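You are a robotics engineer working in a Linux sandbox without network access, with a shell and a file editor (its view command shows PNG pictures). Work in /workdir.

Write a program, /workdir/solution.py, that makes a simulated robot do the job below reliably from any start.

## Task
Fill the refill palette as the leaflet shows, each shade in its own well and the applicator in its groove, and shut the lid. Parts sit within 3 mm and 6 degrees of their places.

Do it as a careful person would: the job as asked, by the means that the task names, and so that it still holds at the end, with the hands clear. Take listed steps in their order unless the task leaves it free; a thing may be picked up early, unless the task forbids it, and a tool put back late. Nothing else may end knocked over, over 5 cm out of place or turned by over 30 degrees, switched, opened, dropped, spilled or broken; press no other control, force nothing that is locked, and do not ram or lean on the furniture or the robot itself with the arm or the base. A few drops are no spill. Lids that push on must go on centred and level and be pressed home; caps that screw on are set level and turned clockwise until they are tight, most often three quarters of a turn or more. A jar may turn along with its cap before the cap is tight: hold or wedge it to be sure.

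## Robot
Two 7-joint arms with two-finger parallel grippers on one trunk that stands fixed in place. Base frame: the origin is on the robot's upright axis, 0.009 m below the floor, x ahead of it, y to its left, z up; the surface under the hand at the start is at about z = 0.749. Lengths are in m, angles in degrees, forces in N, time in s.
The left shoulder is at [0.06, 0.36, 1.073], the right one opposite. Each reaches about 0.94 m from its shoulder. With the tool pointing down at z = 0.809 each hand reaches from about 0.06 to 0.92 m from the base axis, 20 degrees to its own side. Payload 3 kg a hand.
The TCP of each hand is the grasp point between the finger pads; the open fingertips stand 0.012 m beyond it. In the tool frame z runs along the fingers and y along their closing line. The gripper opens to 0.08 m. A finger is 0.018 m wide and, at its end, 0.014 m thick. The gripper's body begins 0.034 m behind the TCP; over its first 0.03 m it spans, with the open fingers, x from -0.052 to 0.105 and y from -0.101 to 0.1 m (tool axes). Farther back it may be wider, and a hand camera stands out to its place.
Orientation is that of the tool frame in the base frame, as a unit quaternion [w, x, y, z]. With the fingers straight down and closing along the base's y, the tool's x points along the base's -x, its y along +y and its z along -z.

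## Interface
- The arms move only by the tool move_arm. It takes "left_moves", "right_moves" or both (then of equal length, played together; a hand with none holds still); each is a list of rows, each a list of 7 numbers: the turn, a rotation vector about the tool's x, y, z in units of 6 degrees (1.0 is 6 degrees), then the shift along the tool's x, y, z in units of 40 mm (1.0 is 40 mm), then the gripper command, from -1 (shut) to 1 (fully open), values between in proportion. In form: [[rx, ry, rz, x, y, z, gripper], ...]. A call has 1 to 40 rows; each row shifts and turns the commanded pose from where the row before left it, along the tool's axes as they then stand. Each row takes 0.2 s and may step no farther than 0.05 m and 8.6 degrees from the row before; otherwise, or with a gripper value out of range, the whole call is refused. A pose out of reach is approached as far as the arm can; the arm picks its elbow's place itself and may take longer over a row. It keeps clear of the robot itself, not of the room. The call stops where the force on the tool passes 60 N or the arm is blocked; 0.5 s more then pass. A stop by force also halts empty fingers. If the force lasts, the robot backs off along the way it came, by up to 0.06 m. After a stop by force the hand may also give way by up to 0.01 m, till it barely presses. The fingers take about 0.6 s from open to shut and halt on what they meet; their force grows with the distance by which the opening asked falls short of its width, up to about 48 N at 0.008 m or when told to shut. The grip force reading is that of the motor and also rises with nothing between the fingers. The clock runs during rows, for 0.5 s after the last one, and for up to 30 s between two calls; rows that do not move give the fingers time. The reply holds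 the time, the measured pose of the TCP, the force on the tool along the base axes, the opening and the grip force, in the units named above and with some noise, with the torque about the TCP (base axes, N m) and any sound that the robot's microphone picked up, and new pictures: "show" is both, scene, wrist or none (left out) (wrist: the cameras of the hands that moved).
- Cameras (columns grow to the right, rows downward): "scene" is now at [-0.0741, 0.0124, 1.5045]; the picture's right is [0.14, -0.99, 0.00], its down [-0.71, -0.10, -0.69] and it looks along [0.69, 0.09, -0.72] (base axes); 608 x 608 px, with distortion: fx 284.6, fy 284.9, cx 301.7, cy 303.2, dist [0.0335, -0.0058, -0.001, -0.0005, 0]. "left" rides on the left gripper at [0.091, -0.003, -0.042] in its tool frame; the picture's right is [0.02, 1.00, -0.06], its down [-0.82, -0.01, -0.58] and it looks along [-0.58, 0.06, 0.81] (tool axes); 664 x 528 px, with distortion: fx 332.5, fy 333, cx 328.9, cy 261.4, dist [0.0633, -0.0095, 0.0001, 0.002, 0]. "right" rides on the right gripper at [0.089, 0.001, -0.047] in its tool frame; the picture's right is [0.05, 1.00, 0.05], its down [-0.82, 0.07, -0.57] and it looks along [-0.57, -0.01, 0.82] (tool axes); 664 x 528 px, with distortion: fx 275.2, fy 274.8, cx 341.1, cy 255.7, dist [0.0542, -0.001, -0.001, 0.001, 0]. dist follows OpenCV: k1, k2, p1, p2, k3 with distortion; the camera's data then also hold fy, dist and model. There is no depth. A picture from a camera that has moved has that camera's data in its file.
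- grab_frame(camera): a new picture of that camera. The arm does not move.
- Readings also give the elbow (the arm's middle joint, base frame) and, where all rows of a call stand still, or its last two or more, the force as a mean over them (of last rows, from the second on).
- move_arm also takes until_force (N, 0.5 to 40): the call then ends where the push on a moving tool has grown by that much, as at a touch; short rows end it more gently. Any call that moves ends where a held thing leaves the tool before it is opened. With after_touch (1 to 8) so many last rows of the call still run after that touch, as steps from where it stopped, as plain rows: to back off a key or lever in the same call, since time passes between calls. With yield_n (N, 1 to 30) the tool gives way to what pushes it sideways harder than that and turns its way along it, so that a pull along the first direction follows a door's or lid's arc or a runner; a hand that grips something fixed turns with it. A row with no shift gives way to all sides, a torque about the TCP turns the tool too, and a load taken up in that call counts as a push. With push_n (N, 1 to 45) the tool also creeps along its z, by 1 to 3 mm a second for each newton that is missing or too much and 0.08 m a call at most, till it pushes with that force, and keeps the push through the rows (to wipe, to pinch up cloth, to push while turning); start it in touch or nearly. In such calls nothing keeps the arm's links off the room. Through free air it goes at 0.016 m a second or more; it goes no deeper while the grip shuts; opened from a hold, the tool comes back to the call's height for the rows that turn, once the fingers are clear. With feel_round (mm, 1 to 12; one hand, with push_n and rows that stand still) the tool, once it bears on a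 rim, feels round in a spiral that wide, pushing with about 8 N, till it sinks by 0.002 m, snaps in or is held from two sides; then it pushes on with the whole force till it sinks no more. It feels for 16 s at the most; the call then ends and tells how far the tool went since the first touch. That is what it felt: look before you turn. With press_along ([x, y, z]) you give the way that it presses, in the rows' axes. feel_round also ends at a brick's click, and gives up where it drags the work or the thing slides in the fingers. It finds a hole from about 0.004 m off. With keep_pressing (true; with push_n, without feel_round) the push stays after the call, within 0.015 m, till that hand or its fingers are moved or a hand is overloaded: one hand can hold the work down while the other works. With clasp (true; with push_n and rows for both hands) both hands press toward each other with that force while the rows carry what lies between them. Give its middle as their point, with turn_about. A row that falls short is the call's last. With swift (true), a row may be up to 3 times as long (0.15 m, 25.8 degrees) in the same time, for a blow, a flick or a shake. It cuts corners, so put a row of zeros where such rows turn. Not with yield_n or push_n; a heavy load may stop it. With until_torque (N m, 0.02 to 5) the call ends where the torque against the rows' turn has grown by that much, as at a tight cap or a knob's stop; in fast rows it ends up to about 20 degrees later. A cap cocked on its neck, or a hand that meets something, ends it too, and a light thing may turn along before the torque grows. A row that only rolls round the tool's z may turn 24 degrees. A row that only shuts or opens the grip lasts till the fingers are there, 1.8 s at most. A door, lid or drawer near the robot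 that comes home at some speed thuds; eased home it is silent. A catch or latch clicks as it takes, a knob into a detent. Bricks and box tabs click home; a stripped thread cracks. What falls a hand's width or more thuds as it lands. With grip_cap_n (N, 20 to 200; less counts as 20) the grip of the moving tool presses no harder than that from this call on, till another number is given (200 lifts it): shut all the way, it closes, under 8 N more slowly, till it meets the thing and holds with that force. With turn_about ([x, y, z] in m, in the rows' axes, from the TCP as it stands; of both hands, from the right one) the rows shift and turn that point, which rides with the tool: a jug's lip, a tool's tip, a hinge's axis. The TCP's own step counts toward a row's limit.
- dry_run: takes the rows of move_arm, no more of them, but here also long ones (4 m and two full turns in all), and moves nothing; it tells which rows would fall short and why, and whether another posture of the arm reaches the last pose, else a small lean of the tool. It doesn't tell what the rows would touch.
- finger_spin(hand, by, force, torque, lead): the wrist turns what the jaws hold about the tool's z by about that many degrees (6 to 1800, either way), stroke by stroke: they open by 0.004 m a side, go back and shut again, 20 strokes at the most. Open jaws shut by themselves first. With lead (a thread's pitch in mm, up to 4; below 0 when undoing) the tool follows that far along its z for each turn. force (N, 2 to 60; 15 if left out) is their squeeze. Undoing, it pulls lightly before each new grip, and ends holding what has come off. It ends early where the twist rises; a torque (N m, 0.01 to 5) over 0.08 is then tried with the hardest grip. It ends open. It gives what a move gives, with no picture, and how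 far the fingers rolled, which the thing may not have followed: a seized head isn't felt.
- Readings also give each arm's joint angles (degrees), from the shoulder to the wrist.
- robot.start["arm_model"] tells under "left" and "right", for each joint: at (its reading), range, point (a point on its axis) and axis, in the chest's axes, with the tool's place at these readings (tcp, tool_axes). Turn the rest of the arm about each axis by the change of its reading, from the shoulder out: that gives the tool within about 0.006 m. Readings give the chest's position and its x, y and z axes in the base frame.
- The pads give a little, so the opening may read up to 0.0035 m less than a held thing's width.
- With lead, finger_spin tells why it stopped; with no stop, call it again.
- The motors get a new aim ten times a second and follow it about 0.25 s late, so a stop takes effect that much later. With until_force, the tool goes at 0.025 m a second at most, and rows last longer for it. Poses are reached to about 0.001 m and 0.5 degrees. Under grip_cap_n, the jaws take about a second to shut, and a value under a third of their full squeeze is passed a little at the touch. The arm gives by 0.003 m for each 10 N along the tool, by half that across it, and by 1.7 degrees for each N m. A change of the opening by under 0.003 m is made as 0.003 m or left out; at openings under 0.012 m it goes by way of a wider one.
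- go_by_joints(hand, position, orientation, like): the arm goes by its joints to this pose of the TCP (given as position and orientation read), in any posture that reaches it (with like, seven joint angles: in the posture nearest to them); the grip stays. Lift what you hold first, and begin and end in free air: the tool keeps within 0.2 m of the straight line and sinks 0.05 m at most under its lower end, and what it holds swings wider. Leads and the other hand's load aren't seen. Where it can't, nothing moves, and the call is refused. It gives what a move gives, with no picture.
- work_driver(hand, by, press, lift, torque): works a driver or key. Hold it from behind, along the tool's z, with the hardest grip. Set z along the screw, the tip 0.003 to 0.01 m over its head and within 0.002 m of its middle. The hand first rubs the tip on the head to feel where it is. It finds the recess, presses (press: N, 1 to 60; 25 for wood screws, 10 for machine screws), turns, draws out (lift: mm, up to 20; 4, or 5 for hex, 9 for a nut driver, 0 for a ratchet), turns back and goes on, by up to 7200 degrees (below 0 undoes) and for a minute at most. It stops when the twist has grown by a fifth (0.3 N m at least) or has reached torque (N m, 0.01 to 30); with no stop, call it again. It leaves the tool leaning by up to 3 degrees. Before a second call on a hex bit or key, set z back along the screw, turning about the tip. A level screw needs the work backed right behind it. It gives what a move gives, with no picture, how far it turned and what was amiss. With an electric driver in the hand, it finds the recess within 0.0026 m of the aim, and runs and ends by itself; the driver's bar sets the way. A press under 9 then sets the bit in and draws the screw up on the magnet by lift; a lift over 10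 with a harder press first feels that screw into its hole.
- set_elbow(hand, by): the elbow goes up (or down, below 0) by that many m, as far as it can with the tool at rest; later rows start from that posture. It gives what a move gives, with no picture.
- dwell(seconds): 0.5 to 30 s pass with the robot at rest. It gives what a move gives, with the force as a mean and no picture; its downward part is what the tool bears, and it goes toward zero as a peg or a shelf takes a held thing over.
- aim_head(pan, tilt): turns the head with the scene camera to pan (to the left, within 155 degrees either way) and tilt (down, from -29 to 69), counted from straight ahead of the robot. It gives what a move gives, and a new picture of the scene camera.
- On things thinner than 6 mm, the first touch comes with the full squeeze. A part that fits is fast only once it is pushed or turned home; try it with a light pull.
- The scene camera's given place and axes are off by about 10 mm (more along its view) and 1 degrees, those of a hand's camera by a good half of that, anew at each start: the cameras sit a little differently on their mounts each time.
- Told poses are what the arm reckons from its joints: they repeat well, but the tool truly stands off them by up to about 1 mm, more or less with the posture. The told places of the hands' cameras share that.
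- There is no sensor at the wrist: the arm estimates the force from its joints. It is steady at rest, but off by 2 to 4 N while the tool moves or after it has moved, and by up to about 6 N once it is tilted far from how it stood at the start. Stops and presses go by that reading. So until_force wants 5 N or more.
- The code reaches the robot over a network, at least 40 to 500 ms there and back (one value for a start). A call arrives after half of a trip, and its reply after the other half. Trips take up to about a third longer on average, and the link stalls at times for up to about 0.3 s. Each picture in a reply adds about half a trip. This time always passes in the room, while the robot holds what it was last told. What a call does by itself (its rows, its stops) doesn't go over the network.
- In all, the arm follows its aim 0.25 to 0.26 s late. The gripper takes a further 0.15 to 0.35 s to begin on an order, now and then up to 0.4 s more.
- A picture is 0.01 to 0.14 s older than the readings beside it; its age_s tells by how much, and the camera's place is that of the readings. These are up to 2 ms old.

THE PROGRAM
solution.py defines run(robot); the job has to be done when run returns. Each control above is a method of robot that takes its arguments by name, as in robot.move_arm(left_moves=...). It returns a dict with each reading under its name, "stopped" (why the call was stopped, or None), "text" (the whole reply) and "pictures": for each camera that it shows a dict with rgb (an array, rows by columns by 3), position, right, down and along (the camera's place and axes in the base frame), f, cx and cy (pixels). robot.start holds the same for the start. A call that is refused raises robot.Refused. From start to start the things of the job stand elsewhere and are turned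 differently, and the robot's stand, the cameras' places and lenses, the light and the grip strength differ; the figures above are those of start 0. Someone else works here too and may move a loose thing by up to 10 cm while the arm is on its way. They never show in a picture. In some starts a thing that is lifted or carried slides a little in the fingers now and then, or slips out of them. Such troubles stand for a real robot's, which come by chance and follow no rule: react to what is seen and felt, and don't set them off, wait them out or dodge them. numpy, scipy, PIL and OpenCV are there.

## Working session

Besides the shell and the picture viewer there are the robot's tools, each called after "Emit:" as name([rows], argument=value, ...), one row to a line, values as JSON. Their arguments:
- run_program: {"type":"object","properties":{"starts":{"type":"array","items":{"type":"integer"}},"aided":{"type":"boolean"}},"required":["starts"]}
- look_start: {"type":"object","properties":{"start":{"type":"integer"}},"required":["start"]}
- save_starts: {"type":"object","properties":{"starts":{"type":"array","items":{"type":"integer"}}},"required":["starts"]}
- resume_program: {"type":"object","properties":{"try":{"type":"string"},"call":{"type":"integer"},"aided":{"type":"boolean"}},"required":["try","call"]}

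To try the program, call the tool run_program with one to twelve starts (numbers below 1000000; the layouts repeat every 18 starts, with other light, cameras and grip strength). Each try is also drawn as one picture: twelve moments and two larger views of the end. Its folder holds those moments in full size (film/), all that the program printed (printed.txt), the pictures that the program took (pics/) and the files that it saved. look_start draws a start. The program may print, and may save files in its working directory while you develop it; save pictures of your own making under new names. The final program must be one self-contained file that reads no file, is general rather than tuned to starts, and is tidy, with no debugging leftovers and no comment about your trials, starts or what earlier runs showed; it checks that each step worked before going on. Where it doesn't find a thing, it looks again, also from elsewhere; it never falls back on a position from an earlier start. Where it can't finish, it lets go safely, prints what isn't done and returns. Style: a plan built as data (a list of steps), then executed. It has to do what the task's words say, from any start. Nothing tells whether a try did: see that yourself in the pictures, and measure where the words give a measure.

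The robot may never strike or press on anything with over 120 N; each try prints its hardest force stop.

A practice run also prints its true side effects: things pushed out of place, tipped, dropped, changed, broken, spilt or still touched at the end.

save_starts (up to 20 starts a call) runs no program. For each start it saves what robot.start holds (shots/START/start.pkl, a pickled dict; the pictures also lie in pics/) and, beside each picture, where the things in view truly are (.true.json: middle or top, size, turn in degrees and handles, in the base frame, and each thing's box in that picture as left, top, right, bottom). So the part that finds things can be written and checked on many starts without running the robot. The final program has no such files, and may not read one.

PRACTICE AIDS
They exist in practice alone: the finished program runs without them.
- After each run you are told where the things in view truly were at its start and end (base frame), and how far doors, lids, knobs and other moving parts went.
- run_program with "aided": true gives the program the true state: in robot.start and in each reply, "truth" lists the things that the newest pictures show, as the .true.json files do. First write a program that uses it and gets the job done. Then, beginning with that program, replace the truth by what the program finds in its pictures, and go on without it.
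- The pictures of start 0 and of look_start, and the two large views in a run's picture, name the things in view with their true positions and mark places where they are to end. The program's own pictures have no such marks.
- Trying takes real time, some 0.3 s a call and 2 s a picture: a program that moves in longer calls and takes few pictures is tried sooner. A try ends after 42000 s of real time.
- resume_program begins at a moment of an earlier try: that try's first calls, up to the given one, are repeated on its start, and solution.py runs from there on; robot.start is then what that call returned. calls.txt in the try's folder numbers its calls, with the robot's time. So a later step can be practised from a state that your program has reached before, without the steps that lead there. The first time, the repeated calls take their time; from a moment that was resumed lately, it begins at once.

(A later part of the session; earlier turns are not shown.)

View /workdir/dev/sv.png

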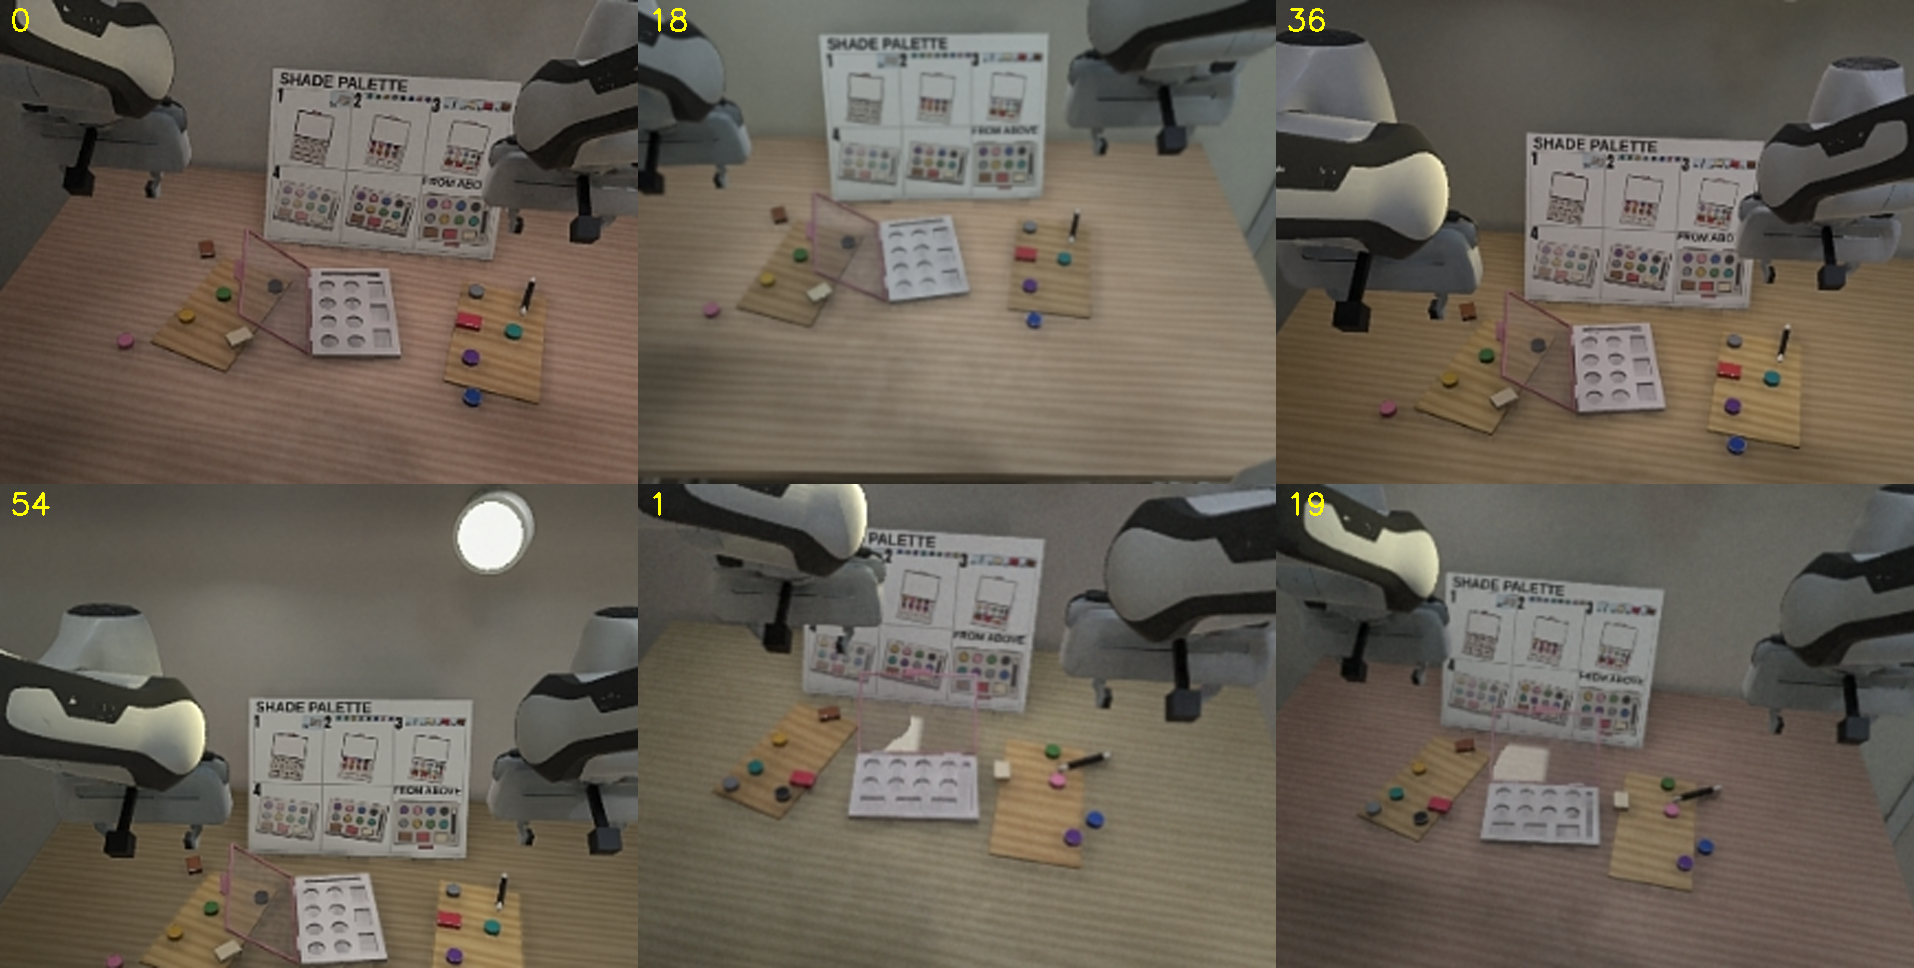

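```bash
cd /workdir && cat > dev/base.py <<'E'
import numpy as np, cv2, pickle, time, json
from scipy.spatial.transform import Rotation as Rot
DOWN=np.array([[-1.,0,0],[0,1,0],[0,0,-1]])
def Rz(a): return Rot.from_euler('z',a,degrees=True).as_matrix()
def Ry(a): return Rot.from_euler('y',a,degrees=True).as_matrix()
def Rx(a): return Rot.from_euler('x',a,degrees=True).as_matrix()
def q2R(q): return Rot.from_quat([q[1],q[2],q[3],q[0]]).as_matrix()
class B:
    def __init__(s,robot):
        s.r=robot; s.last=robot.start; s.g={h:min(1,robot.start[h+'_opening']/0.04-1) for h in('left','right')}; s.log=[]
    def pose(s,h): return np.array(s.last[h+'_position']),q2R(s.last[h+'_orientation'])
    def rows(s,h,way,step=0.045,g=None,astep=8):
        p,R=s.pose(h); out=[]
        if g is not None: s.g[h]=g
        for (p1,R1) in way:
            if R1 is None: R1=R
            p1=np.array(p1,float)
            rv=Rot.from_matrix(R.T@R1).as_rotvec()
            n=int(max(1,np.ceil(np.linalg.norm(p1-p)/step),np.ceil(np.degrees(np.linalg.norm(rv))/astep)))
            d=(p1-p)/n
            for i in range(n):
                out.append([*(np.degrees(rv)/n/6),*(R.T@d/0.04),s.g[h]])
                R=R@Rot.from_rotvec(rv/n).as_matrix()
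            p=p1
        return [[float(v) for v in r] for r in out]
    def call(s,h,rows,**k):
        while len(rows)>40:
            s.last=s.r.move_arm(**{h+'_moves':rows[:40]},**{a:b for a,b in k.items() if a!='show'}); rows=rows[40:]
        s.last=s.r.move_arm(**{h+'_moves':rows},**k); s.log.append(s.last)
        return s.last
    def go(s,h,p,R=None,step=0.045,g=None,pr=True,**k):
        r=s.call(h,s.rows(h,[(p,R)],step,g),**k)
        if pr: s.pr(h,p,R)
        return r
    def pr(s,h,p=None,R=None):
        r=s.last;a,b=s.pose(h)
        print('t',r['t'],h,a,'err',None if p is None else np.round((a-p)*1000,1),None if R is None else np.round(np.degrees(Rot.from_matrix(b@R.T).as_rotvec()),2),'F',r[h+'_contact_force'],'op',r[h+'_opening'],r[h+'_grasp_force'],r['stopped'],r[h+'_joint angles'],{k:v for k,v in r.items() if k not in s.r.start and k!='truth'})
    def grip(s,h,op,**k):
        s.g[h]=float(np.clip(op/0.04-1,-1,1)); r=s.call(h,[[0,0,0,0,0,0,s.g[h]]],**k); s.pr(h); return r
    def save(s): pickle.dump([s.r.start]+s.log,open('log.pkl','wb'))
def thing(T,n): return [x for x in T if x['name']==n]
E
cat > dev/e1.py <<'E'
def run(robot):
    b=B(robot)
    print(robot.start['truth'])
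    import os,sys; print(os.getcwd(),os.listdir('.'),os.cpu_count(),sys.version)
    b.go('left',[0.5,0.45,1.05],DOWN)
    r=b.go('right',[0.70,-0.08,1.0],Ry(-25)@DOWN,show='both'); print(r['text']); print({k:v for k,v in r['pictures']['right'].items() if k!='rgb'})
    b.go('right',[0.84,-0.18,0.92],Ry(-30)@DOWN,show='wrist')
    b.go('right',[0.84,-0.18,1.04],Ry(-35)@DOWN,show='wrist')
    b.go('right',[0.84,0.0,1.04],Ry(-35)@DOWN,show='wrist')
    b.go('right',[0.84,0.0,0.93],Ry(-30)@DOWN,show='wrist')
    b.go('right',[0.70,-0.0,0.93],DOWN,show='wrist')
    b.go('right',[0.72,-0.0,0.88],Ry(20)@DOWN,show='wrist')
    b.go('right',[0.67,-0.02,0.88],Rz(90)@DOWN,show='both')
    b.go('right',[0.67,-0.02,0.80],Rz(90)@DOWN,show='wrist')
    b.go('right',[0.68,-0.23,0.82],DOWN,show='wrist')
    b.save()
E
cat dev/base.py dev/e1.py > solution.py
```

```text
(no output)
```

Emit:
run_program(starts=[0], aided=true)

```text
start 0: the program ran to its end; ended at 21 s after 11 calls; force stops 0; side effects: none; picture: runs/004_start0/film.png
truly, at the start (base frame, m): refill palette middle [0.674, 0.0, 0.755], turned 6.0 degrees; eyeshadow refill middle [0.588, -0.184, 0.762], turned 170.0 degrees; eyeshadow refill middle [0.561, 0.355, 0.755], turned 33.0 degrees; eyeshadow refill middle [0.516, -0.183, 0.755], turned -45.0 degrees; eyeshadow refill middle [0.71, 0.136, 0.762], turned 112.0 degrees; eyeshadow refill middle [0.739, -0.205, 0.762], turned 10.0 degrees; eyeshadow refill middle [0.621, 0.27, 0.762], turned -91.0 degrees; eyeshadow refill middle [0.68, 0.22, 0.762], turned 112.0 degrees; eyeshadow refill middle [0.651, -0.256, 0.762], turned 102.0 degrees; bronzer refill middle [0.801, 0.277, 0.755], turned 18.0 degrees; blush refill middle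 [0.666, -0.188, 0.762], turned -101.0 degrees; highlighter refill middle [0.586, 0.177, 0.762], turned -53.0 degrees; applicator middle [0.741, -0.291, 0.761], turned 72.0 degrees; shade board middle [0.646, -0.233, 0.752], turned -101.0 degrees; shade board middle [0.653, 0.214, 0.752], turned -109.0 degrees; refill palette lid middle [0.659, 0.132, 0.8], turned to 140.0 degrees (shut 0.0, open 140.0)
truly, at the end (base frame, m): refill palette middle [0.674, 0.0, 0.755], turned 6.0 degrees; eyeshadow refill middle [0.588, -0.184, 0.762], turned 170.0 degrees; eyeshadow refill middle [0.561, 0.355, 0.755], turned 33.0 degrees; eyeshadow refill middle [0.516, -0.183, 0.755], turned -45.0 degrees; eyeshadow refill middle [0.71, 0.136, 0.762], turned 112.0 degrees; eyeshadow refill middle [0.739, -0.205, 0.762], turned 10.0 degrees; eyeshadow refill middle [0.621, 0.27, 0.762], turned -91.0 degrees; eyeshadow refill middle [0.68, 0.22, 0.762], turned 112.0 degrees; eyeshadow refill middle [0.651, -0.256, 0.762], turned 102.0 degrees; bronzer refill middle [0.801, 0.277, 0.755], turned 18.0 degrees; blush refill middle [0.666, -0.188, 0.762], turned -101.0 degrees; highlighter refill middle [0.586, 0.177, 0.762], turned -53.0 degrees; applicator middle [0.741, -0.291, 0.761], turned 72.0 degrees; shade board middle [0.646, -0.233, 0.752], turned -101.0 degrees; palette leaflet middle [0.936, -0.034, 0.882], turned -91.0 degrees; refill palette lid middle [0.659, 0.132, 0.8], turned to 140.0 degrees (shut 0.0, open 140.0)
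truly, parts that move: refill palette lid turns from 0 (shut) to 140 (open) degrees: 140 at the start, 140 to 140 on the way, 140 at the end
'right': array([-0.0178,  0.9976, -0.068 ]), 'down': array([0.5059, 0.0677, 0.86  ]), 'along': array([ 0.8624, -0.0192, -0.5058]), 'f': 275.2, 'cx': 341.1, 'cy': 255.7, 'fy': 274.8, 'dist': array([ 0.0542, -0.001 , -0.001 ,  0.001 ,  0.    ]), 'model': 'radial', 'age_s': 0.085}
t 5.0 right [ 0.8403 -0.1782  0.9209] err [0.3 1.8 0.9] [ 0.02 -0.13  0.36] F [-1.2, 0.3, 1.6] op 0.0802 0.0 None [11.4, 43.7, 1.8, 86.2, -20.1, 21.7, 29.0] {"right joints allow a turn about the tool's z of": [130.0, -260.0]}
t 6.3 right [ 0.8398 -0.1807  1.0394] err [-0.2 -0.7 -0.6] [ 0.18  0.09 -0.18] F [-0.7, 0.7, 0.2] op 0.0802 0.0 None [11.6, 33.1, 1.9, 88.0, -19.4, 25.9, 28.2] {"right joints allow a turn about the tool's z of": [130.0, -260.0]}
t 8.1 right [ 8.3930e-01 -7.0000e-04  1.0408e+00] err [-0.7 -0.7  0.8] [-0.37 -0.02 -0.36] F [0.2, -1.2, 1.8] op 0.0802 0.0 None [27.3, 47.5, -1.2, 62.5, -22.7, 40.5, 40.4] {"right joints allow a turn about the tool's z of": [100.0, -260.0]}
t 9.6 right [8.404e-01 9.000e-04 9.288e-01] err [ 0.4  0.9 -1.2] [ 0.18 -0.16  0.64] F [-0.9, 0.9, 1.6] op 0.0802 0.2 None [26.1, 56.8, -0.1, 60.7, -21.0, 36.6, 39.4] {"right joints allow a turn about the tool's z of": [90.0, -260.0]}
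t 11.3 right [7.005e-01 6.000e-04 9.311e-01] err [0.5 0.6 1.1] [ 0.    0.   -0.11] F [0.0, 0.5, -0.4] op 0.0802 0.1 None [20.5, 42.3, 12.2, 77.5, -9.4, 61.1, 34.2] {"right joints allow a turn about the tool's z of": [90.0, -260.0]}
t 12.8 right [ 0.7163 -0.0009  0.8858] err [-3.7 -0.9  5.8] [-0.02 -2.62 -0.11] F [0.1, -0.2, -1.8] op 0.0802 0.1 None [23.2, 74.6, 13.2, 23.9, -4.5, 97.4, 28.6] {'right hand out of reach, approached as far as the arm can': 'row 3 (row 3: the arm is stretched; short by 0.007 m and 3.0 degrees)', "right joints allow a turn about the tool's z of": [90.0, -240.0]}
t 16.0 right [ 0.6705 -0.0203  0.8803] err [ 0.5 -0.3  0.3] [-0.08  0.08  0.32] F [-2.1, 0.1, -0.9] op 0.0802 0.0 None [10.6, 41.2, 22.5, 90.3, -18.6, 52.4, -50.6] {"right joints allow a turn about the tool's z of": [200.0, -170.0]}
t 17.4 right [ 0.6696 -0.0189  0.7992] err [-0.4  1.1 -0.8] [-0.16  0.16  0.16] F [0.2, 0.4, -0.6] op 0.0802 0.1 None [12.6, 49.2, 19.9, 89.0, -21.1, 45.7, -49.0] {"right joints allow a turn about the tool's z of": [200.0, -180.0]}
t 20.5 right [ 0.6785 -0.2307  0.8191] err [-1.5 -0.7 -0.9] [ 0.34 -0.34 -0.57] F [0.1, 0.3, 1.5] op 0.0802 0.0 None [9.5, 34.8, 2.3, 108.9, -1.9, 35.9, 13.5] {"right joints allow a turn about the tool's z of": [140.0, -250.0]}
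```

```bash
cd /workdir/runs/004_start0 && ls -R . | head -70 | tr '\n' ' '; cat calls.txt | cut -c1-200 | head -5; sed -n 2,40p printed.txt | cut -c1-300 | head -30; head -c 700 printed.txt; python3 -c "
import pickle
L=pickle.load(open('log.pkl','rb'))
for r in L:
    for x in r.get('truth',[]):
        if 'leaflet' in x['name']: print(x)
"
```

```text
.: calls.txt film film.png log.pkl pics printed.txt solution.py  ./film: 00_0s.png 01_0s.png 02_3s.png 03_3s.png 04_3s.png 05_10s.png 06_10s.png 07_16s.png 08_16s.png 09_16s.png 10_21s.png 11_21s.png  ./pics: 000_left.json 000_left.png 000_right.json 000_right.png 000_scene.json 000_scene.png 002_right.json 002_right.png 002_scene.json 002_scene.png 003_right.json 003_right.png 004_right.json 004_right.png 005_right.json 005_right.png 006_right.json 006_right.png 008_right.json 008_right.png 009_right.json 009_right.png 010_right.json 010_right.png 010_scene.json 010_scene.png 011_right.json 011_right.png 012_right.json 012_right.png 1 1.6 s move_arm
2 3.2 s move_arm
3 5.0 s move_arm
4 6.3 s move_arm
5 8.1 s move_arm
/workdir/runs/004_start0 ['.link', 'solution.py', 'printed.txt', 'pics'] 2 3.13.15 (main, Aug  5 2026, 12:25:43) [GCC 15.3.0]
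t 1.6 left [0.4994 0.4505 1.0505] err [-0.6  0.5  0.5] [ 0.   -0.11 -0.11] F [0.6, -0.2, -0.5] op 0.0802 0.0 None [-4.1, -15.7, -7.2, 138.9, -2.3, 56.6, -9.9] {"left joints allow a turn about the tool's z of": [240.0, -130.0]}
t 3.2 right [ 0.7006 -0.081   0.9994] err [ 0.6 -1.  -0.6] [-0.04  0.18 -0.36] F [0.4, 0.5, 1.2] op 0.0802 0.1 None [21.8, 21.2, 2.7, 107.8, -22.5, 30.2, 41.9] {"right joints allow a turn about the tool's z of": [120.0, -270.0]}
t: 3.2
left_position: [0.4994, 0.4504, 1.0504]
left_orientation: [0.0, 0.001, 1.0, 0.001]
left_contact_force: [1.9, 1.3, -0.4]
left_ft_torque: [-0.15, 0.22, 0.08]
left_opening: 0.0802
left_grasp_force: 0.0
left_joint angles: [-4.2, -15.7, -7.2, 139.0, -2.4, 56.6, -9.8]
left_elbow: [0.052, 0.3702, 1.399]
right_position: [0.7006, -0.081, 0.9994]
right_orientation: [0.215, 0.003, 0.977, -0.001]
right_contact_force: [0.4, 0.5, 1.2]
right_ft_torque: [0.01, 0.15, -0.13]
right_opening: 0.0802
right_grasp_force: 0.1
right_joint angles: [21.8, 21.2, 2.7, 107.8, -22.5, 30.2, 41.9]
right_elbow: [0.2361, -0.285, 1.3381]
right joints allow a turn about the tool's z of: [120.0, -270.0]
chest position: [0.0001, -0.0002, 1.0731]
chest axes: [[1.0, 0.0, 0.0], [0.0, 1.0, 0.0002], [0.0, -0.0002, 1.0]]
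head pan, tilt: [7.8, 46.2]
{'position': array([ 0.6008, -0.0787,  1.0047]), 'right': array([-0.0178,  0.9976, -0.068 ]), 'down': array([0.5059, 0.0677, 0.86  ]), 'along': array([ 0.8624, -0.0192, -0.5058]), 'f': 275.2, 'cx': 341.1, 'cy': 255.7, 'fy': 274.8, 'dist': array([ 0.0542, -0.001 , -0.001 ,  0.001 ,  0.    ]), 'model'
t 5.0 right [ 0.8403 -0.1782  0.9209] err [0.3 1.8 0.9] [ 0.02 -0.13  0.36] F [-1.2, 0.3, 1.6] op 0.0802 0.0 None [11.4, 43.7, 1.8, 86.2, -20.1, 21.7, 29.0] {"right joints allow a turn about the tool's z of": [130.0, -260.0]}
t 6.3 right [ 0.8398 -0.1807  1.0394] err [-0.2 -0.7 -0.6] [ 0.18  0.09 -0.18] F [-0.7, 0.7, 0.2] op 0.0802 0.0 None [11.6, 33.1, 1.9, 88.0, -19.4, 25.9, 28.2] {"right joints allow a turn about the tool's z of": [130.0, -260.0]}
t 8.1 right [ 8.3930e-01 -7.0000e-04  1.0408e+00] err [-0.7 -0.7  0.8] [-0.37 -0.02 -0.36] F [0.2, -1.2, 1.8] op 0.0802 0.0 None [27.3, 47.5, -1.2, 62.5, -22.7, 40.5, 40.4] {"right joints allow a turn about the tool's z of": [100.0, -260.0]}
t 9.6 right [8.404e-01 9.000e-04 9.288e-01] err [ 0.4  0.9 -1.2] [ 0.18 -0.16  0.64] F [-0.9, 0.9, 1.6] op 0.0802 0.2 None [26.1, 56.8, -0.1, 60.7, -21.0, 36.6, 39.4] {"right joints allow a turn about the tool's z of": [90.0, -260.0]}
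t 11.3 right [7.005e-01 6.000e-04 9.311e-01] err [0.5 0.6 1.1] [ 0.    0.   -0.11] F [0.0, 0.5, -0.4] op 0.0802 0.1 None [20.5, 42.3, 12.2, 77.5, -9.4, 61.1, 34.2] {"right joints allow a turn about the tool's z of": [90.0, -260.0]}
[{'name': 'refill palette', 'centre': [0.674, 0.0, 0.755], 'size': [0.202, 0.137, 0.012], 'yaw': 6.0, 'tilt': 0, 'foot_top_z': [0.749, 0.761]}, {'name': 'eyeshadow refill', 'centre': [0.588, -0.184, 0.762], 'size': [0.026, 0.026, 0.012], 'yaw': 170.0, 'tilt': 0, 'foot_top_z': [0.756, 0.768]}, {'name': 'eyeshadow refill', 'centre': [0.561, 0.355, 0.755], 'size': [0.026, 0.026, 0.012], 'yaw': 33.0, 'tilt': 0, 'foot_top_z': [0.749, 0.761]}, {'name': 'eyeshadow refill', 'centre': [0.516, -0.183, 0.755], 'size': [0.026, 0.026, 0.012], 'yaw': -45.0, 'tilt': 0, 'foot_top_z': [0.749, 0.761]}, {'name': 'eyeshadow refill', 'centre': [0.71, 0.136, 0.762], 'size': [0.026, 0.026, 0.012], 'yaw': 112.0, 't{'name': 'palette leaflet', 'centre': [0.936, -0.034, 0.882], 'size': [0.42, 0.193, 0.265], 'yaw': -91.0, 'tilt': 0, 'foot_top_z': [0.749, 1.014]}
{'name': 'palette leaflet', 'centre': [0.936, -0.034, 0.882], 'size': [0.42, 0.193, 0.265], 'yaw': -91.0, 'tilt': 0, 'foot_top_z': [0.749, 1.014]}
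{'name': 'palette leaflet', 'centre': [0.936, -0.034, 0.882], 'size': [0.42, 0.193, 0.265], 'yaw': -91.0, 'tilt': 0, 'foot_top_z': [0.749, 1.014]}
{'name': 'palette leaflet', 'centre': [0.936, -0.034, 0.882], 'size': [0.42, 0.193, 0.265], 'yaw': -91.0, 'tilt': 0, 'foot_top_z': [0.749, 1.014]}
{'name': 'palette leaflet', 'centre': [0.936, -0.034, 0.882], 'size': [0.42, 0.193, 0.265], 'yaw': -91.0, 'tilt': 0, 'foot_top_z': [0.749, 1.014]}
{'name': 'palette leaflet', 'centre': [0.936, -0.034, 0.882], 'size': [0.42, 0.193, 0.265], 'yaw': -91.0, 'tilt': 0, 'foot_top_z': [0.749, 1.014]}
{'name': 'palette leaflet', 'centre': [0.936, -0.034, 0.882], 'size': [0.42, 0.193, 0.265], 'yaw': -91.0, 'tilt': 0, 'foot_top_z': [0.749, 1.014]}
{'name': 'palette leaflet', 'centre': [0.936, -0.034, 0.882], 'size': [0.42, 0.193, 0.265], 'yaw': -91.0, 'tilt': 0, 'foot_top_z': [0.749, 1.014]}
{'name': 'palette leaflet', 'centre': [0.936, -0.034, 0.882], 'size': [0.42, 0.193, 0.265], 'yaw': -91.0, 'tilt': 0, 'foot_top_z': [0.749, 1.014]}
{'name': 'palette leaflet', 'centre': [0.936, -0.034, 0.882], 'size': [0.42, 0.193, 0.265], 'yaw': -91.0, 'tilt': 0, 'foot_top_z': [0.749, 1.014]}
```

View /workdir/runs/004_start0/film.png

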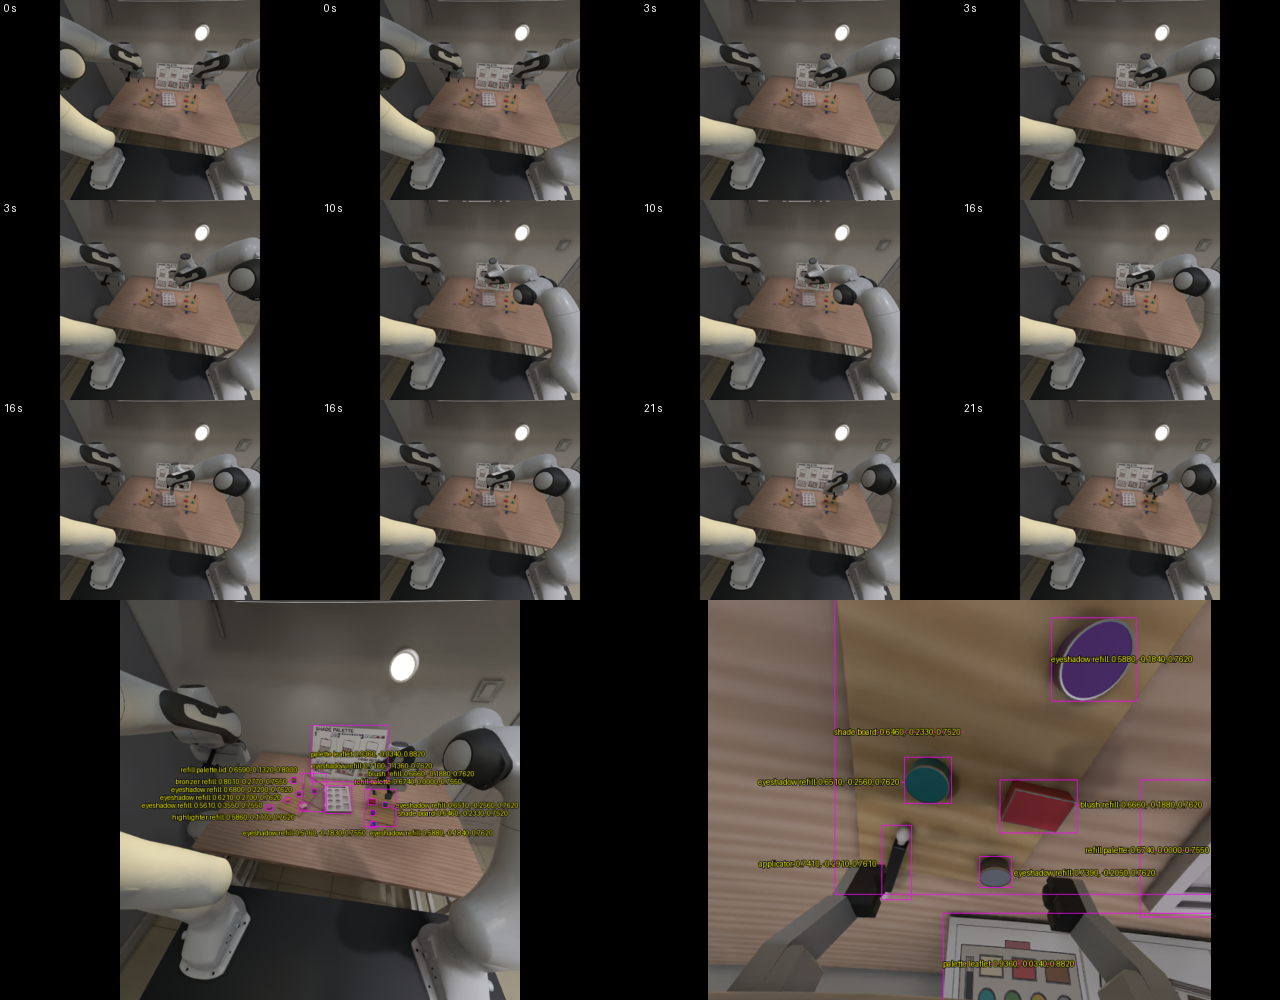

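```bash
cd /workdir && cat > dev/mont.py <<'E'
import sys,cv2,numpy as np
# usage: mont.py out cols scale rot files...
out,cols,sc,rot=sys.argv[1],int(sys.argv[2]),float(sys.argv[3]),int(sys.argv[4])
T=[]
for f in sys.argv[5:]:
    im=cv2.imread(f)
    if rot and 'scene' not in f: im=im[::-1,::-1]
    im=cv2.resize(im,None,fx=sc,fy=sc,interpolation=cv2.INTER_CUBIC if sc>1 else cv2.INTER_AREA)
    if T: im=cv2.resize(im,T[0].shape[1::-1])
    cv2.putText(im,f.split('/')[-1][:-4],(5,18),0,.55,(0,255,255),1); T.append(im)
while len(T)%cols: T.append(T[0]*0)
cv2.imwrite(out,np.vstack([np.hstack(T[i:i+cols]) for i in range(0,len(T),cols)]))
E
P=runs/004_start0/pics; python3 dev/mont.py dev/a.png 2 1.4 1 $P/003_right.png $P/004_right.png $P/005_right.png $P/006_right.png; python3 dev/mont.py dev/b.png 2 1.4 1 $P/008_right.png $P/009_right.png $P/010_right.png $P/011_right.png
```

```text
(no output)
```

View /workdir/dev/a.png

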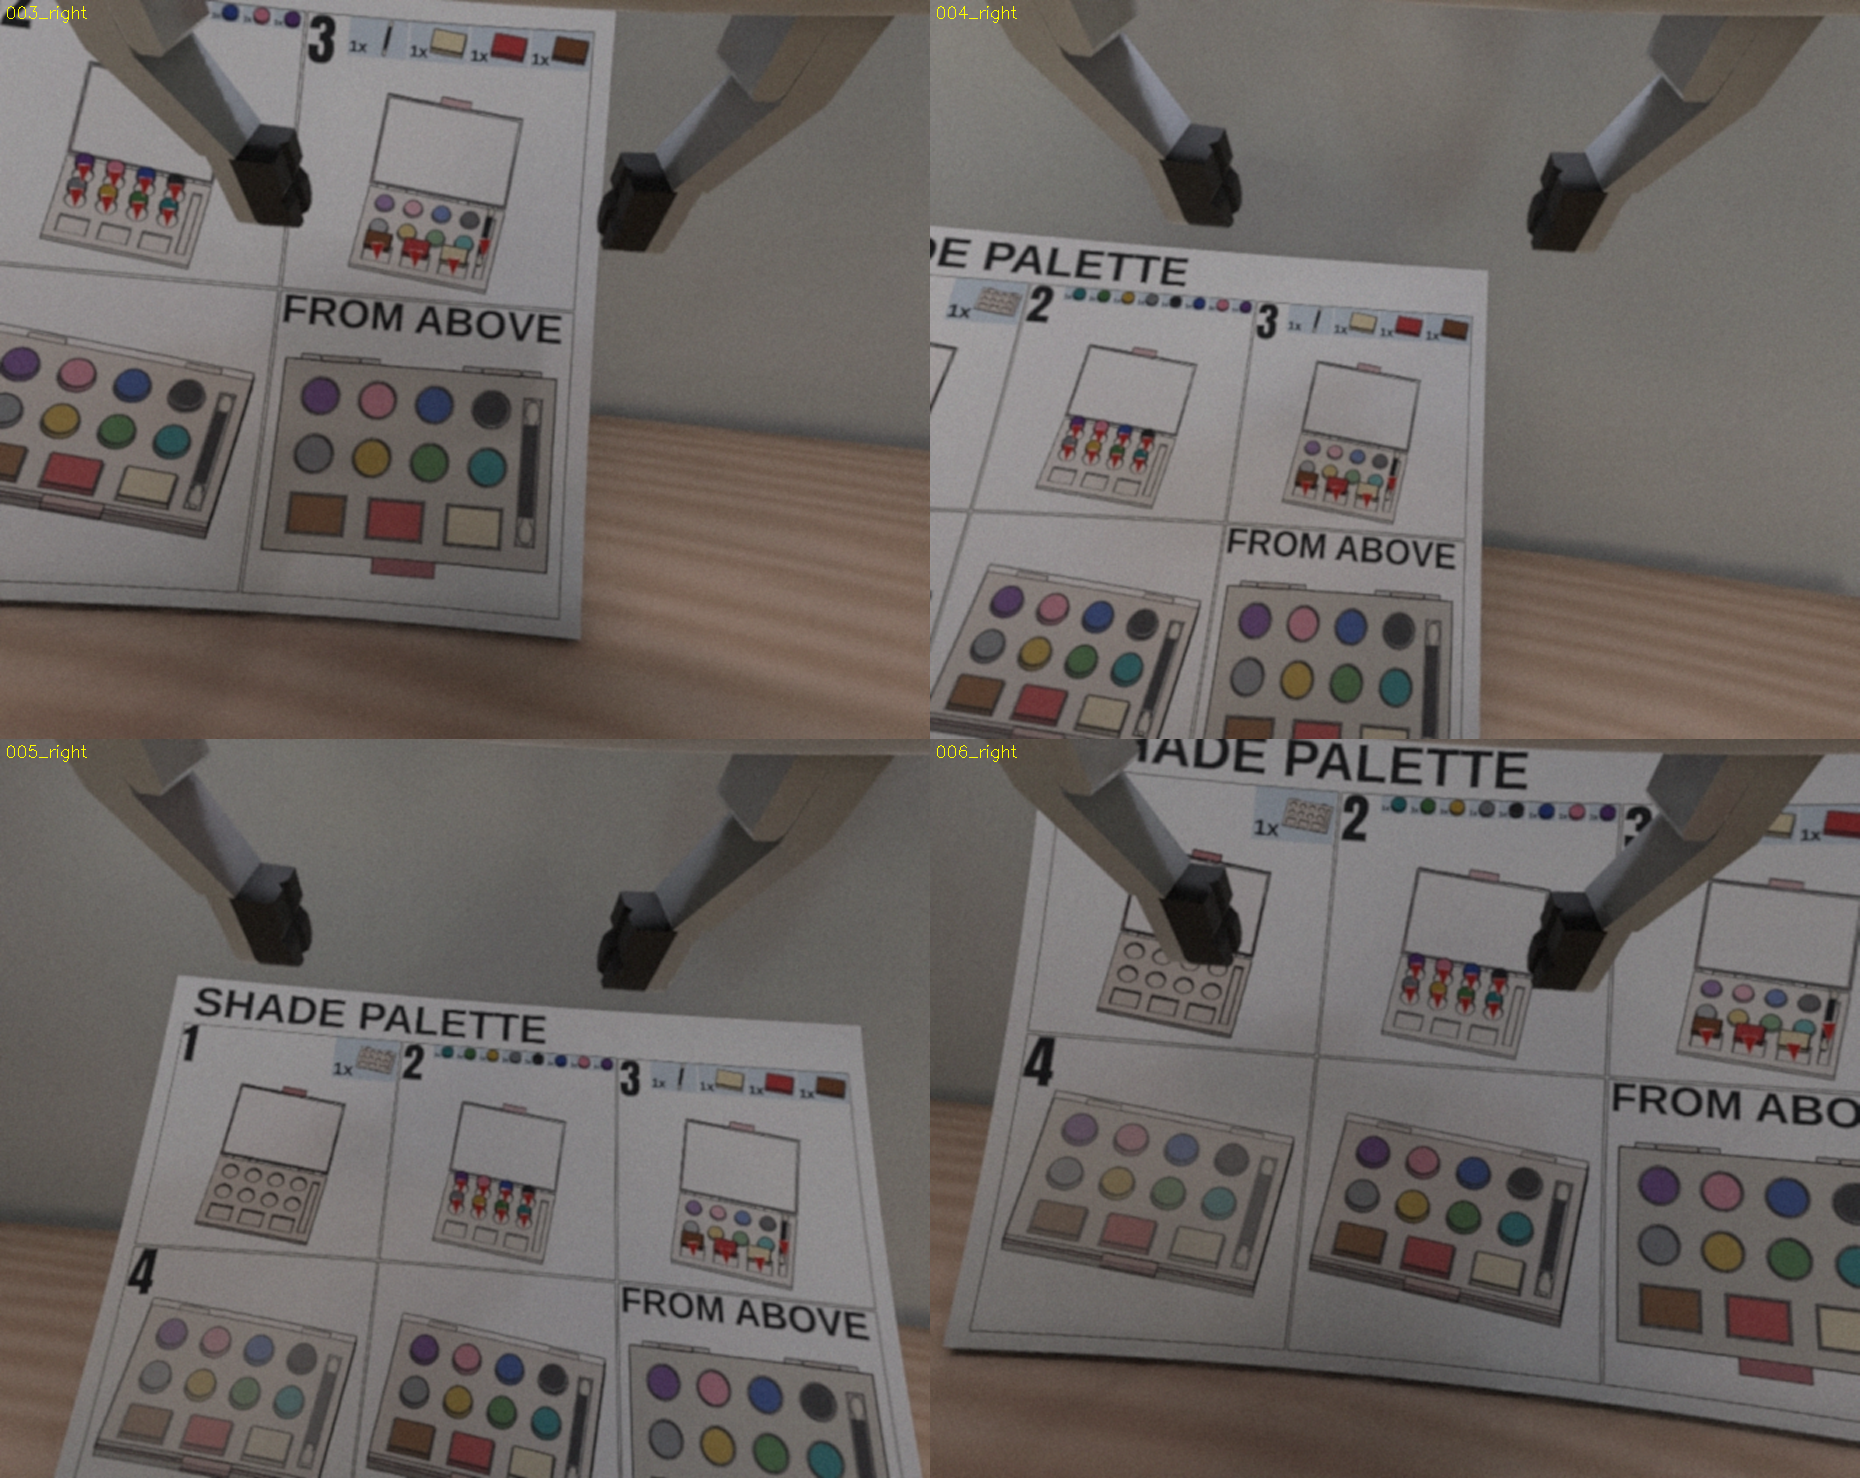

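View /workdir/dev/b.png

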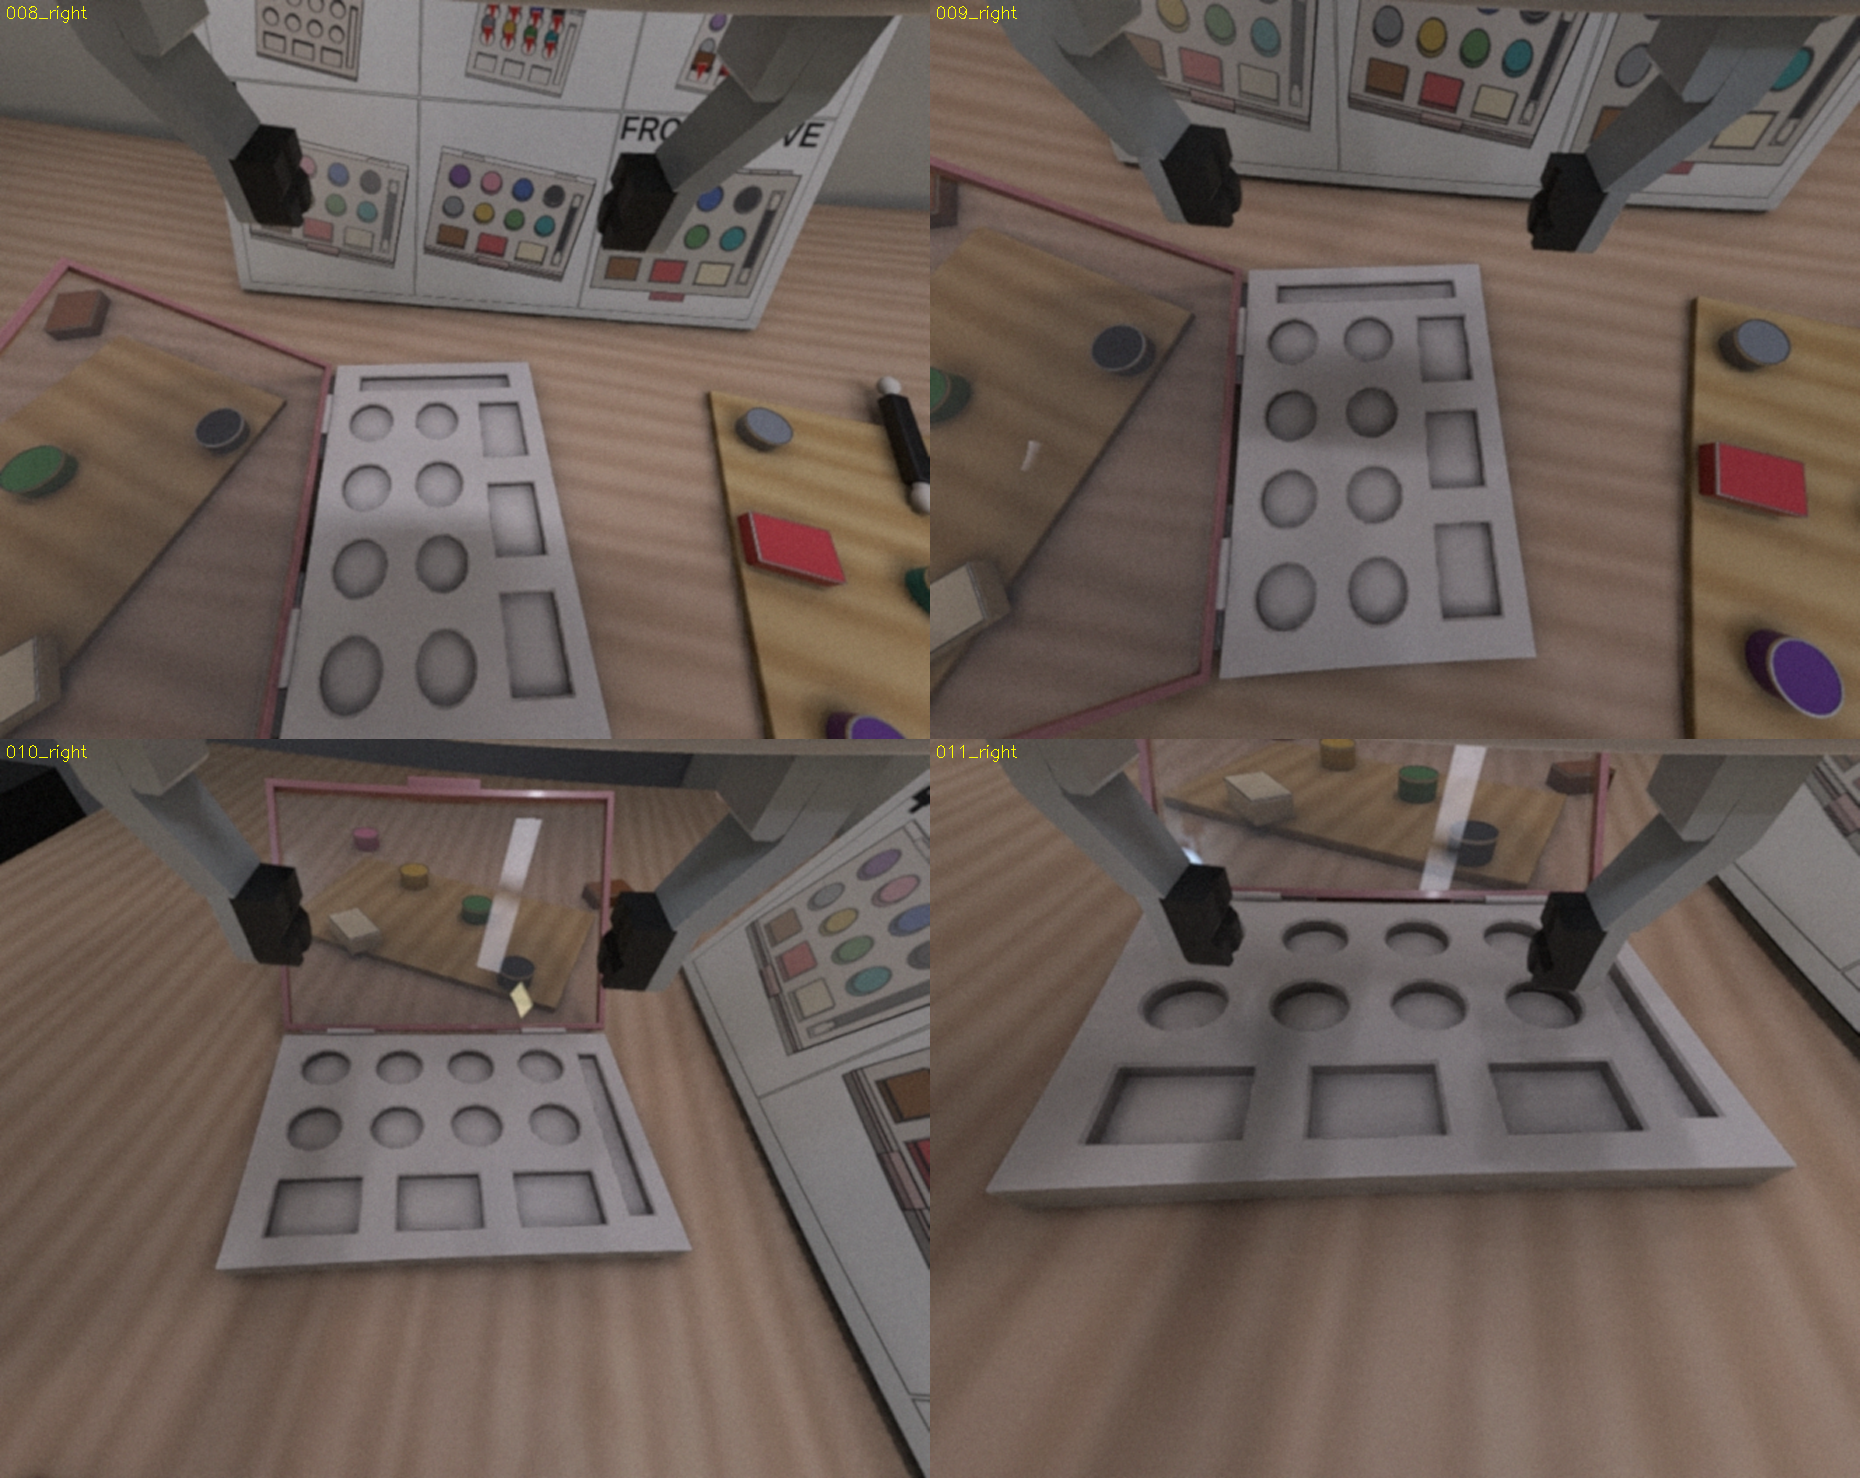

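```bash
cd /workdir && cat > dev/vis0.py <<'E'
import numpy as np, cv2, pickle, json
from scipy.spatial.transform import Rotation as Rot
def Rz(a): return Rot.from_euler('z',a,degrees=True).as_matrix()
def q2R(q): return Rot.from_quat([q[1],q[2],q[3],q[0]]).as_matrix()
def camR(p):
    M=np.array([p['right'],p['down'],p['along']]).T
    u,_,v=np.linalg.svd(M); return u@v
def proj(p,X,d=np.zeros(6)):
    R=camR(p); c=np.array(p['position'])+R@d[:3]; R=R@Rot.from_rotvec(d[3:]).as_matrix()
    Y=(X-c)@R; x=Y[...,0]/Y[...,2]; y=Y[...,1]/Y[...,2]
    k1,k2,p1,p2,k3=p['dist']; r2=x*x+y*y; g=1+k1*r2+k2*r2*r2
    return np.stack([p['f']*(x*g+2*p1*x*y+p2*(r2+2*x*x))+p['cx'],p['fy']*(y*g+p1*(r2+2*y*y)+2*p2*x*y)+p['cy']],-1)
def rect(p,c,R,w,h,res,d=np.zeros(6)):
    u,v=np.meshgrid(np.arange(-w,w,res),np.arange(h,-h,-res))
    X=c+u[...,None]*R[:,0]+v[...,None]*R[:,1]
    q=proj(p,X,d).astype(np.float32)
    return cv2.remap(p['rgb'],q[...,0],q[...,1],cv2.INTER_CUBIC)
E
cat > dev/t1.py <<'E'
from vis0 import *
L=pickle.load(open('../runs/004_start0/log.pkl','rb'))
T=[]
for i in (7,8,9,10):
    p=L[i]['pictures']['right']
    t=rect(p,np.array([.674,0,.761]),Rz(6),.115,.085,.00025)[:,:,::-1].copy()
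    t=cv2.convertScaleAbs(t,alpha=1.5)
    cv2.drawMarker(t,(460,340),(0,0,255))
    T.append(t)
    R=q2R(L[i]['right_orientation']); print(R.T@(p['position']-L[i]['right_position']), Rot.from_matrix(R.T@camR(p)).as_rotvec(degrees=True))
cv2.imwrite('a.png',np.vstack([np.hstack(T[:2]),np.hstack(T[2:])]))
E
cd dev && python3 t1.py
```

```text
[ 0.08880282  0.0013224  -0.047     ] [-25.5580763  -28.50417396  83.31334424]
[ 0.08849174  0.00143908 -0.04670066] [-25.509278   -28.42314084  83.41010204]
[ 0.08855799  0.00176726 -0.04687268] [-25.35058119 -28.4804861   83.43507323]
[ 0.08872668  0.00198256 -0.04644412] [-25.40070275 -28.51372997  83.48094321]
```

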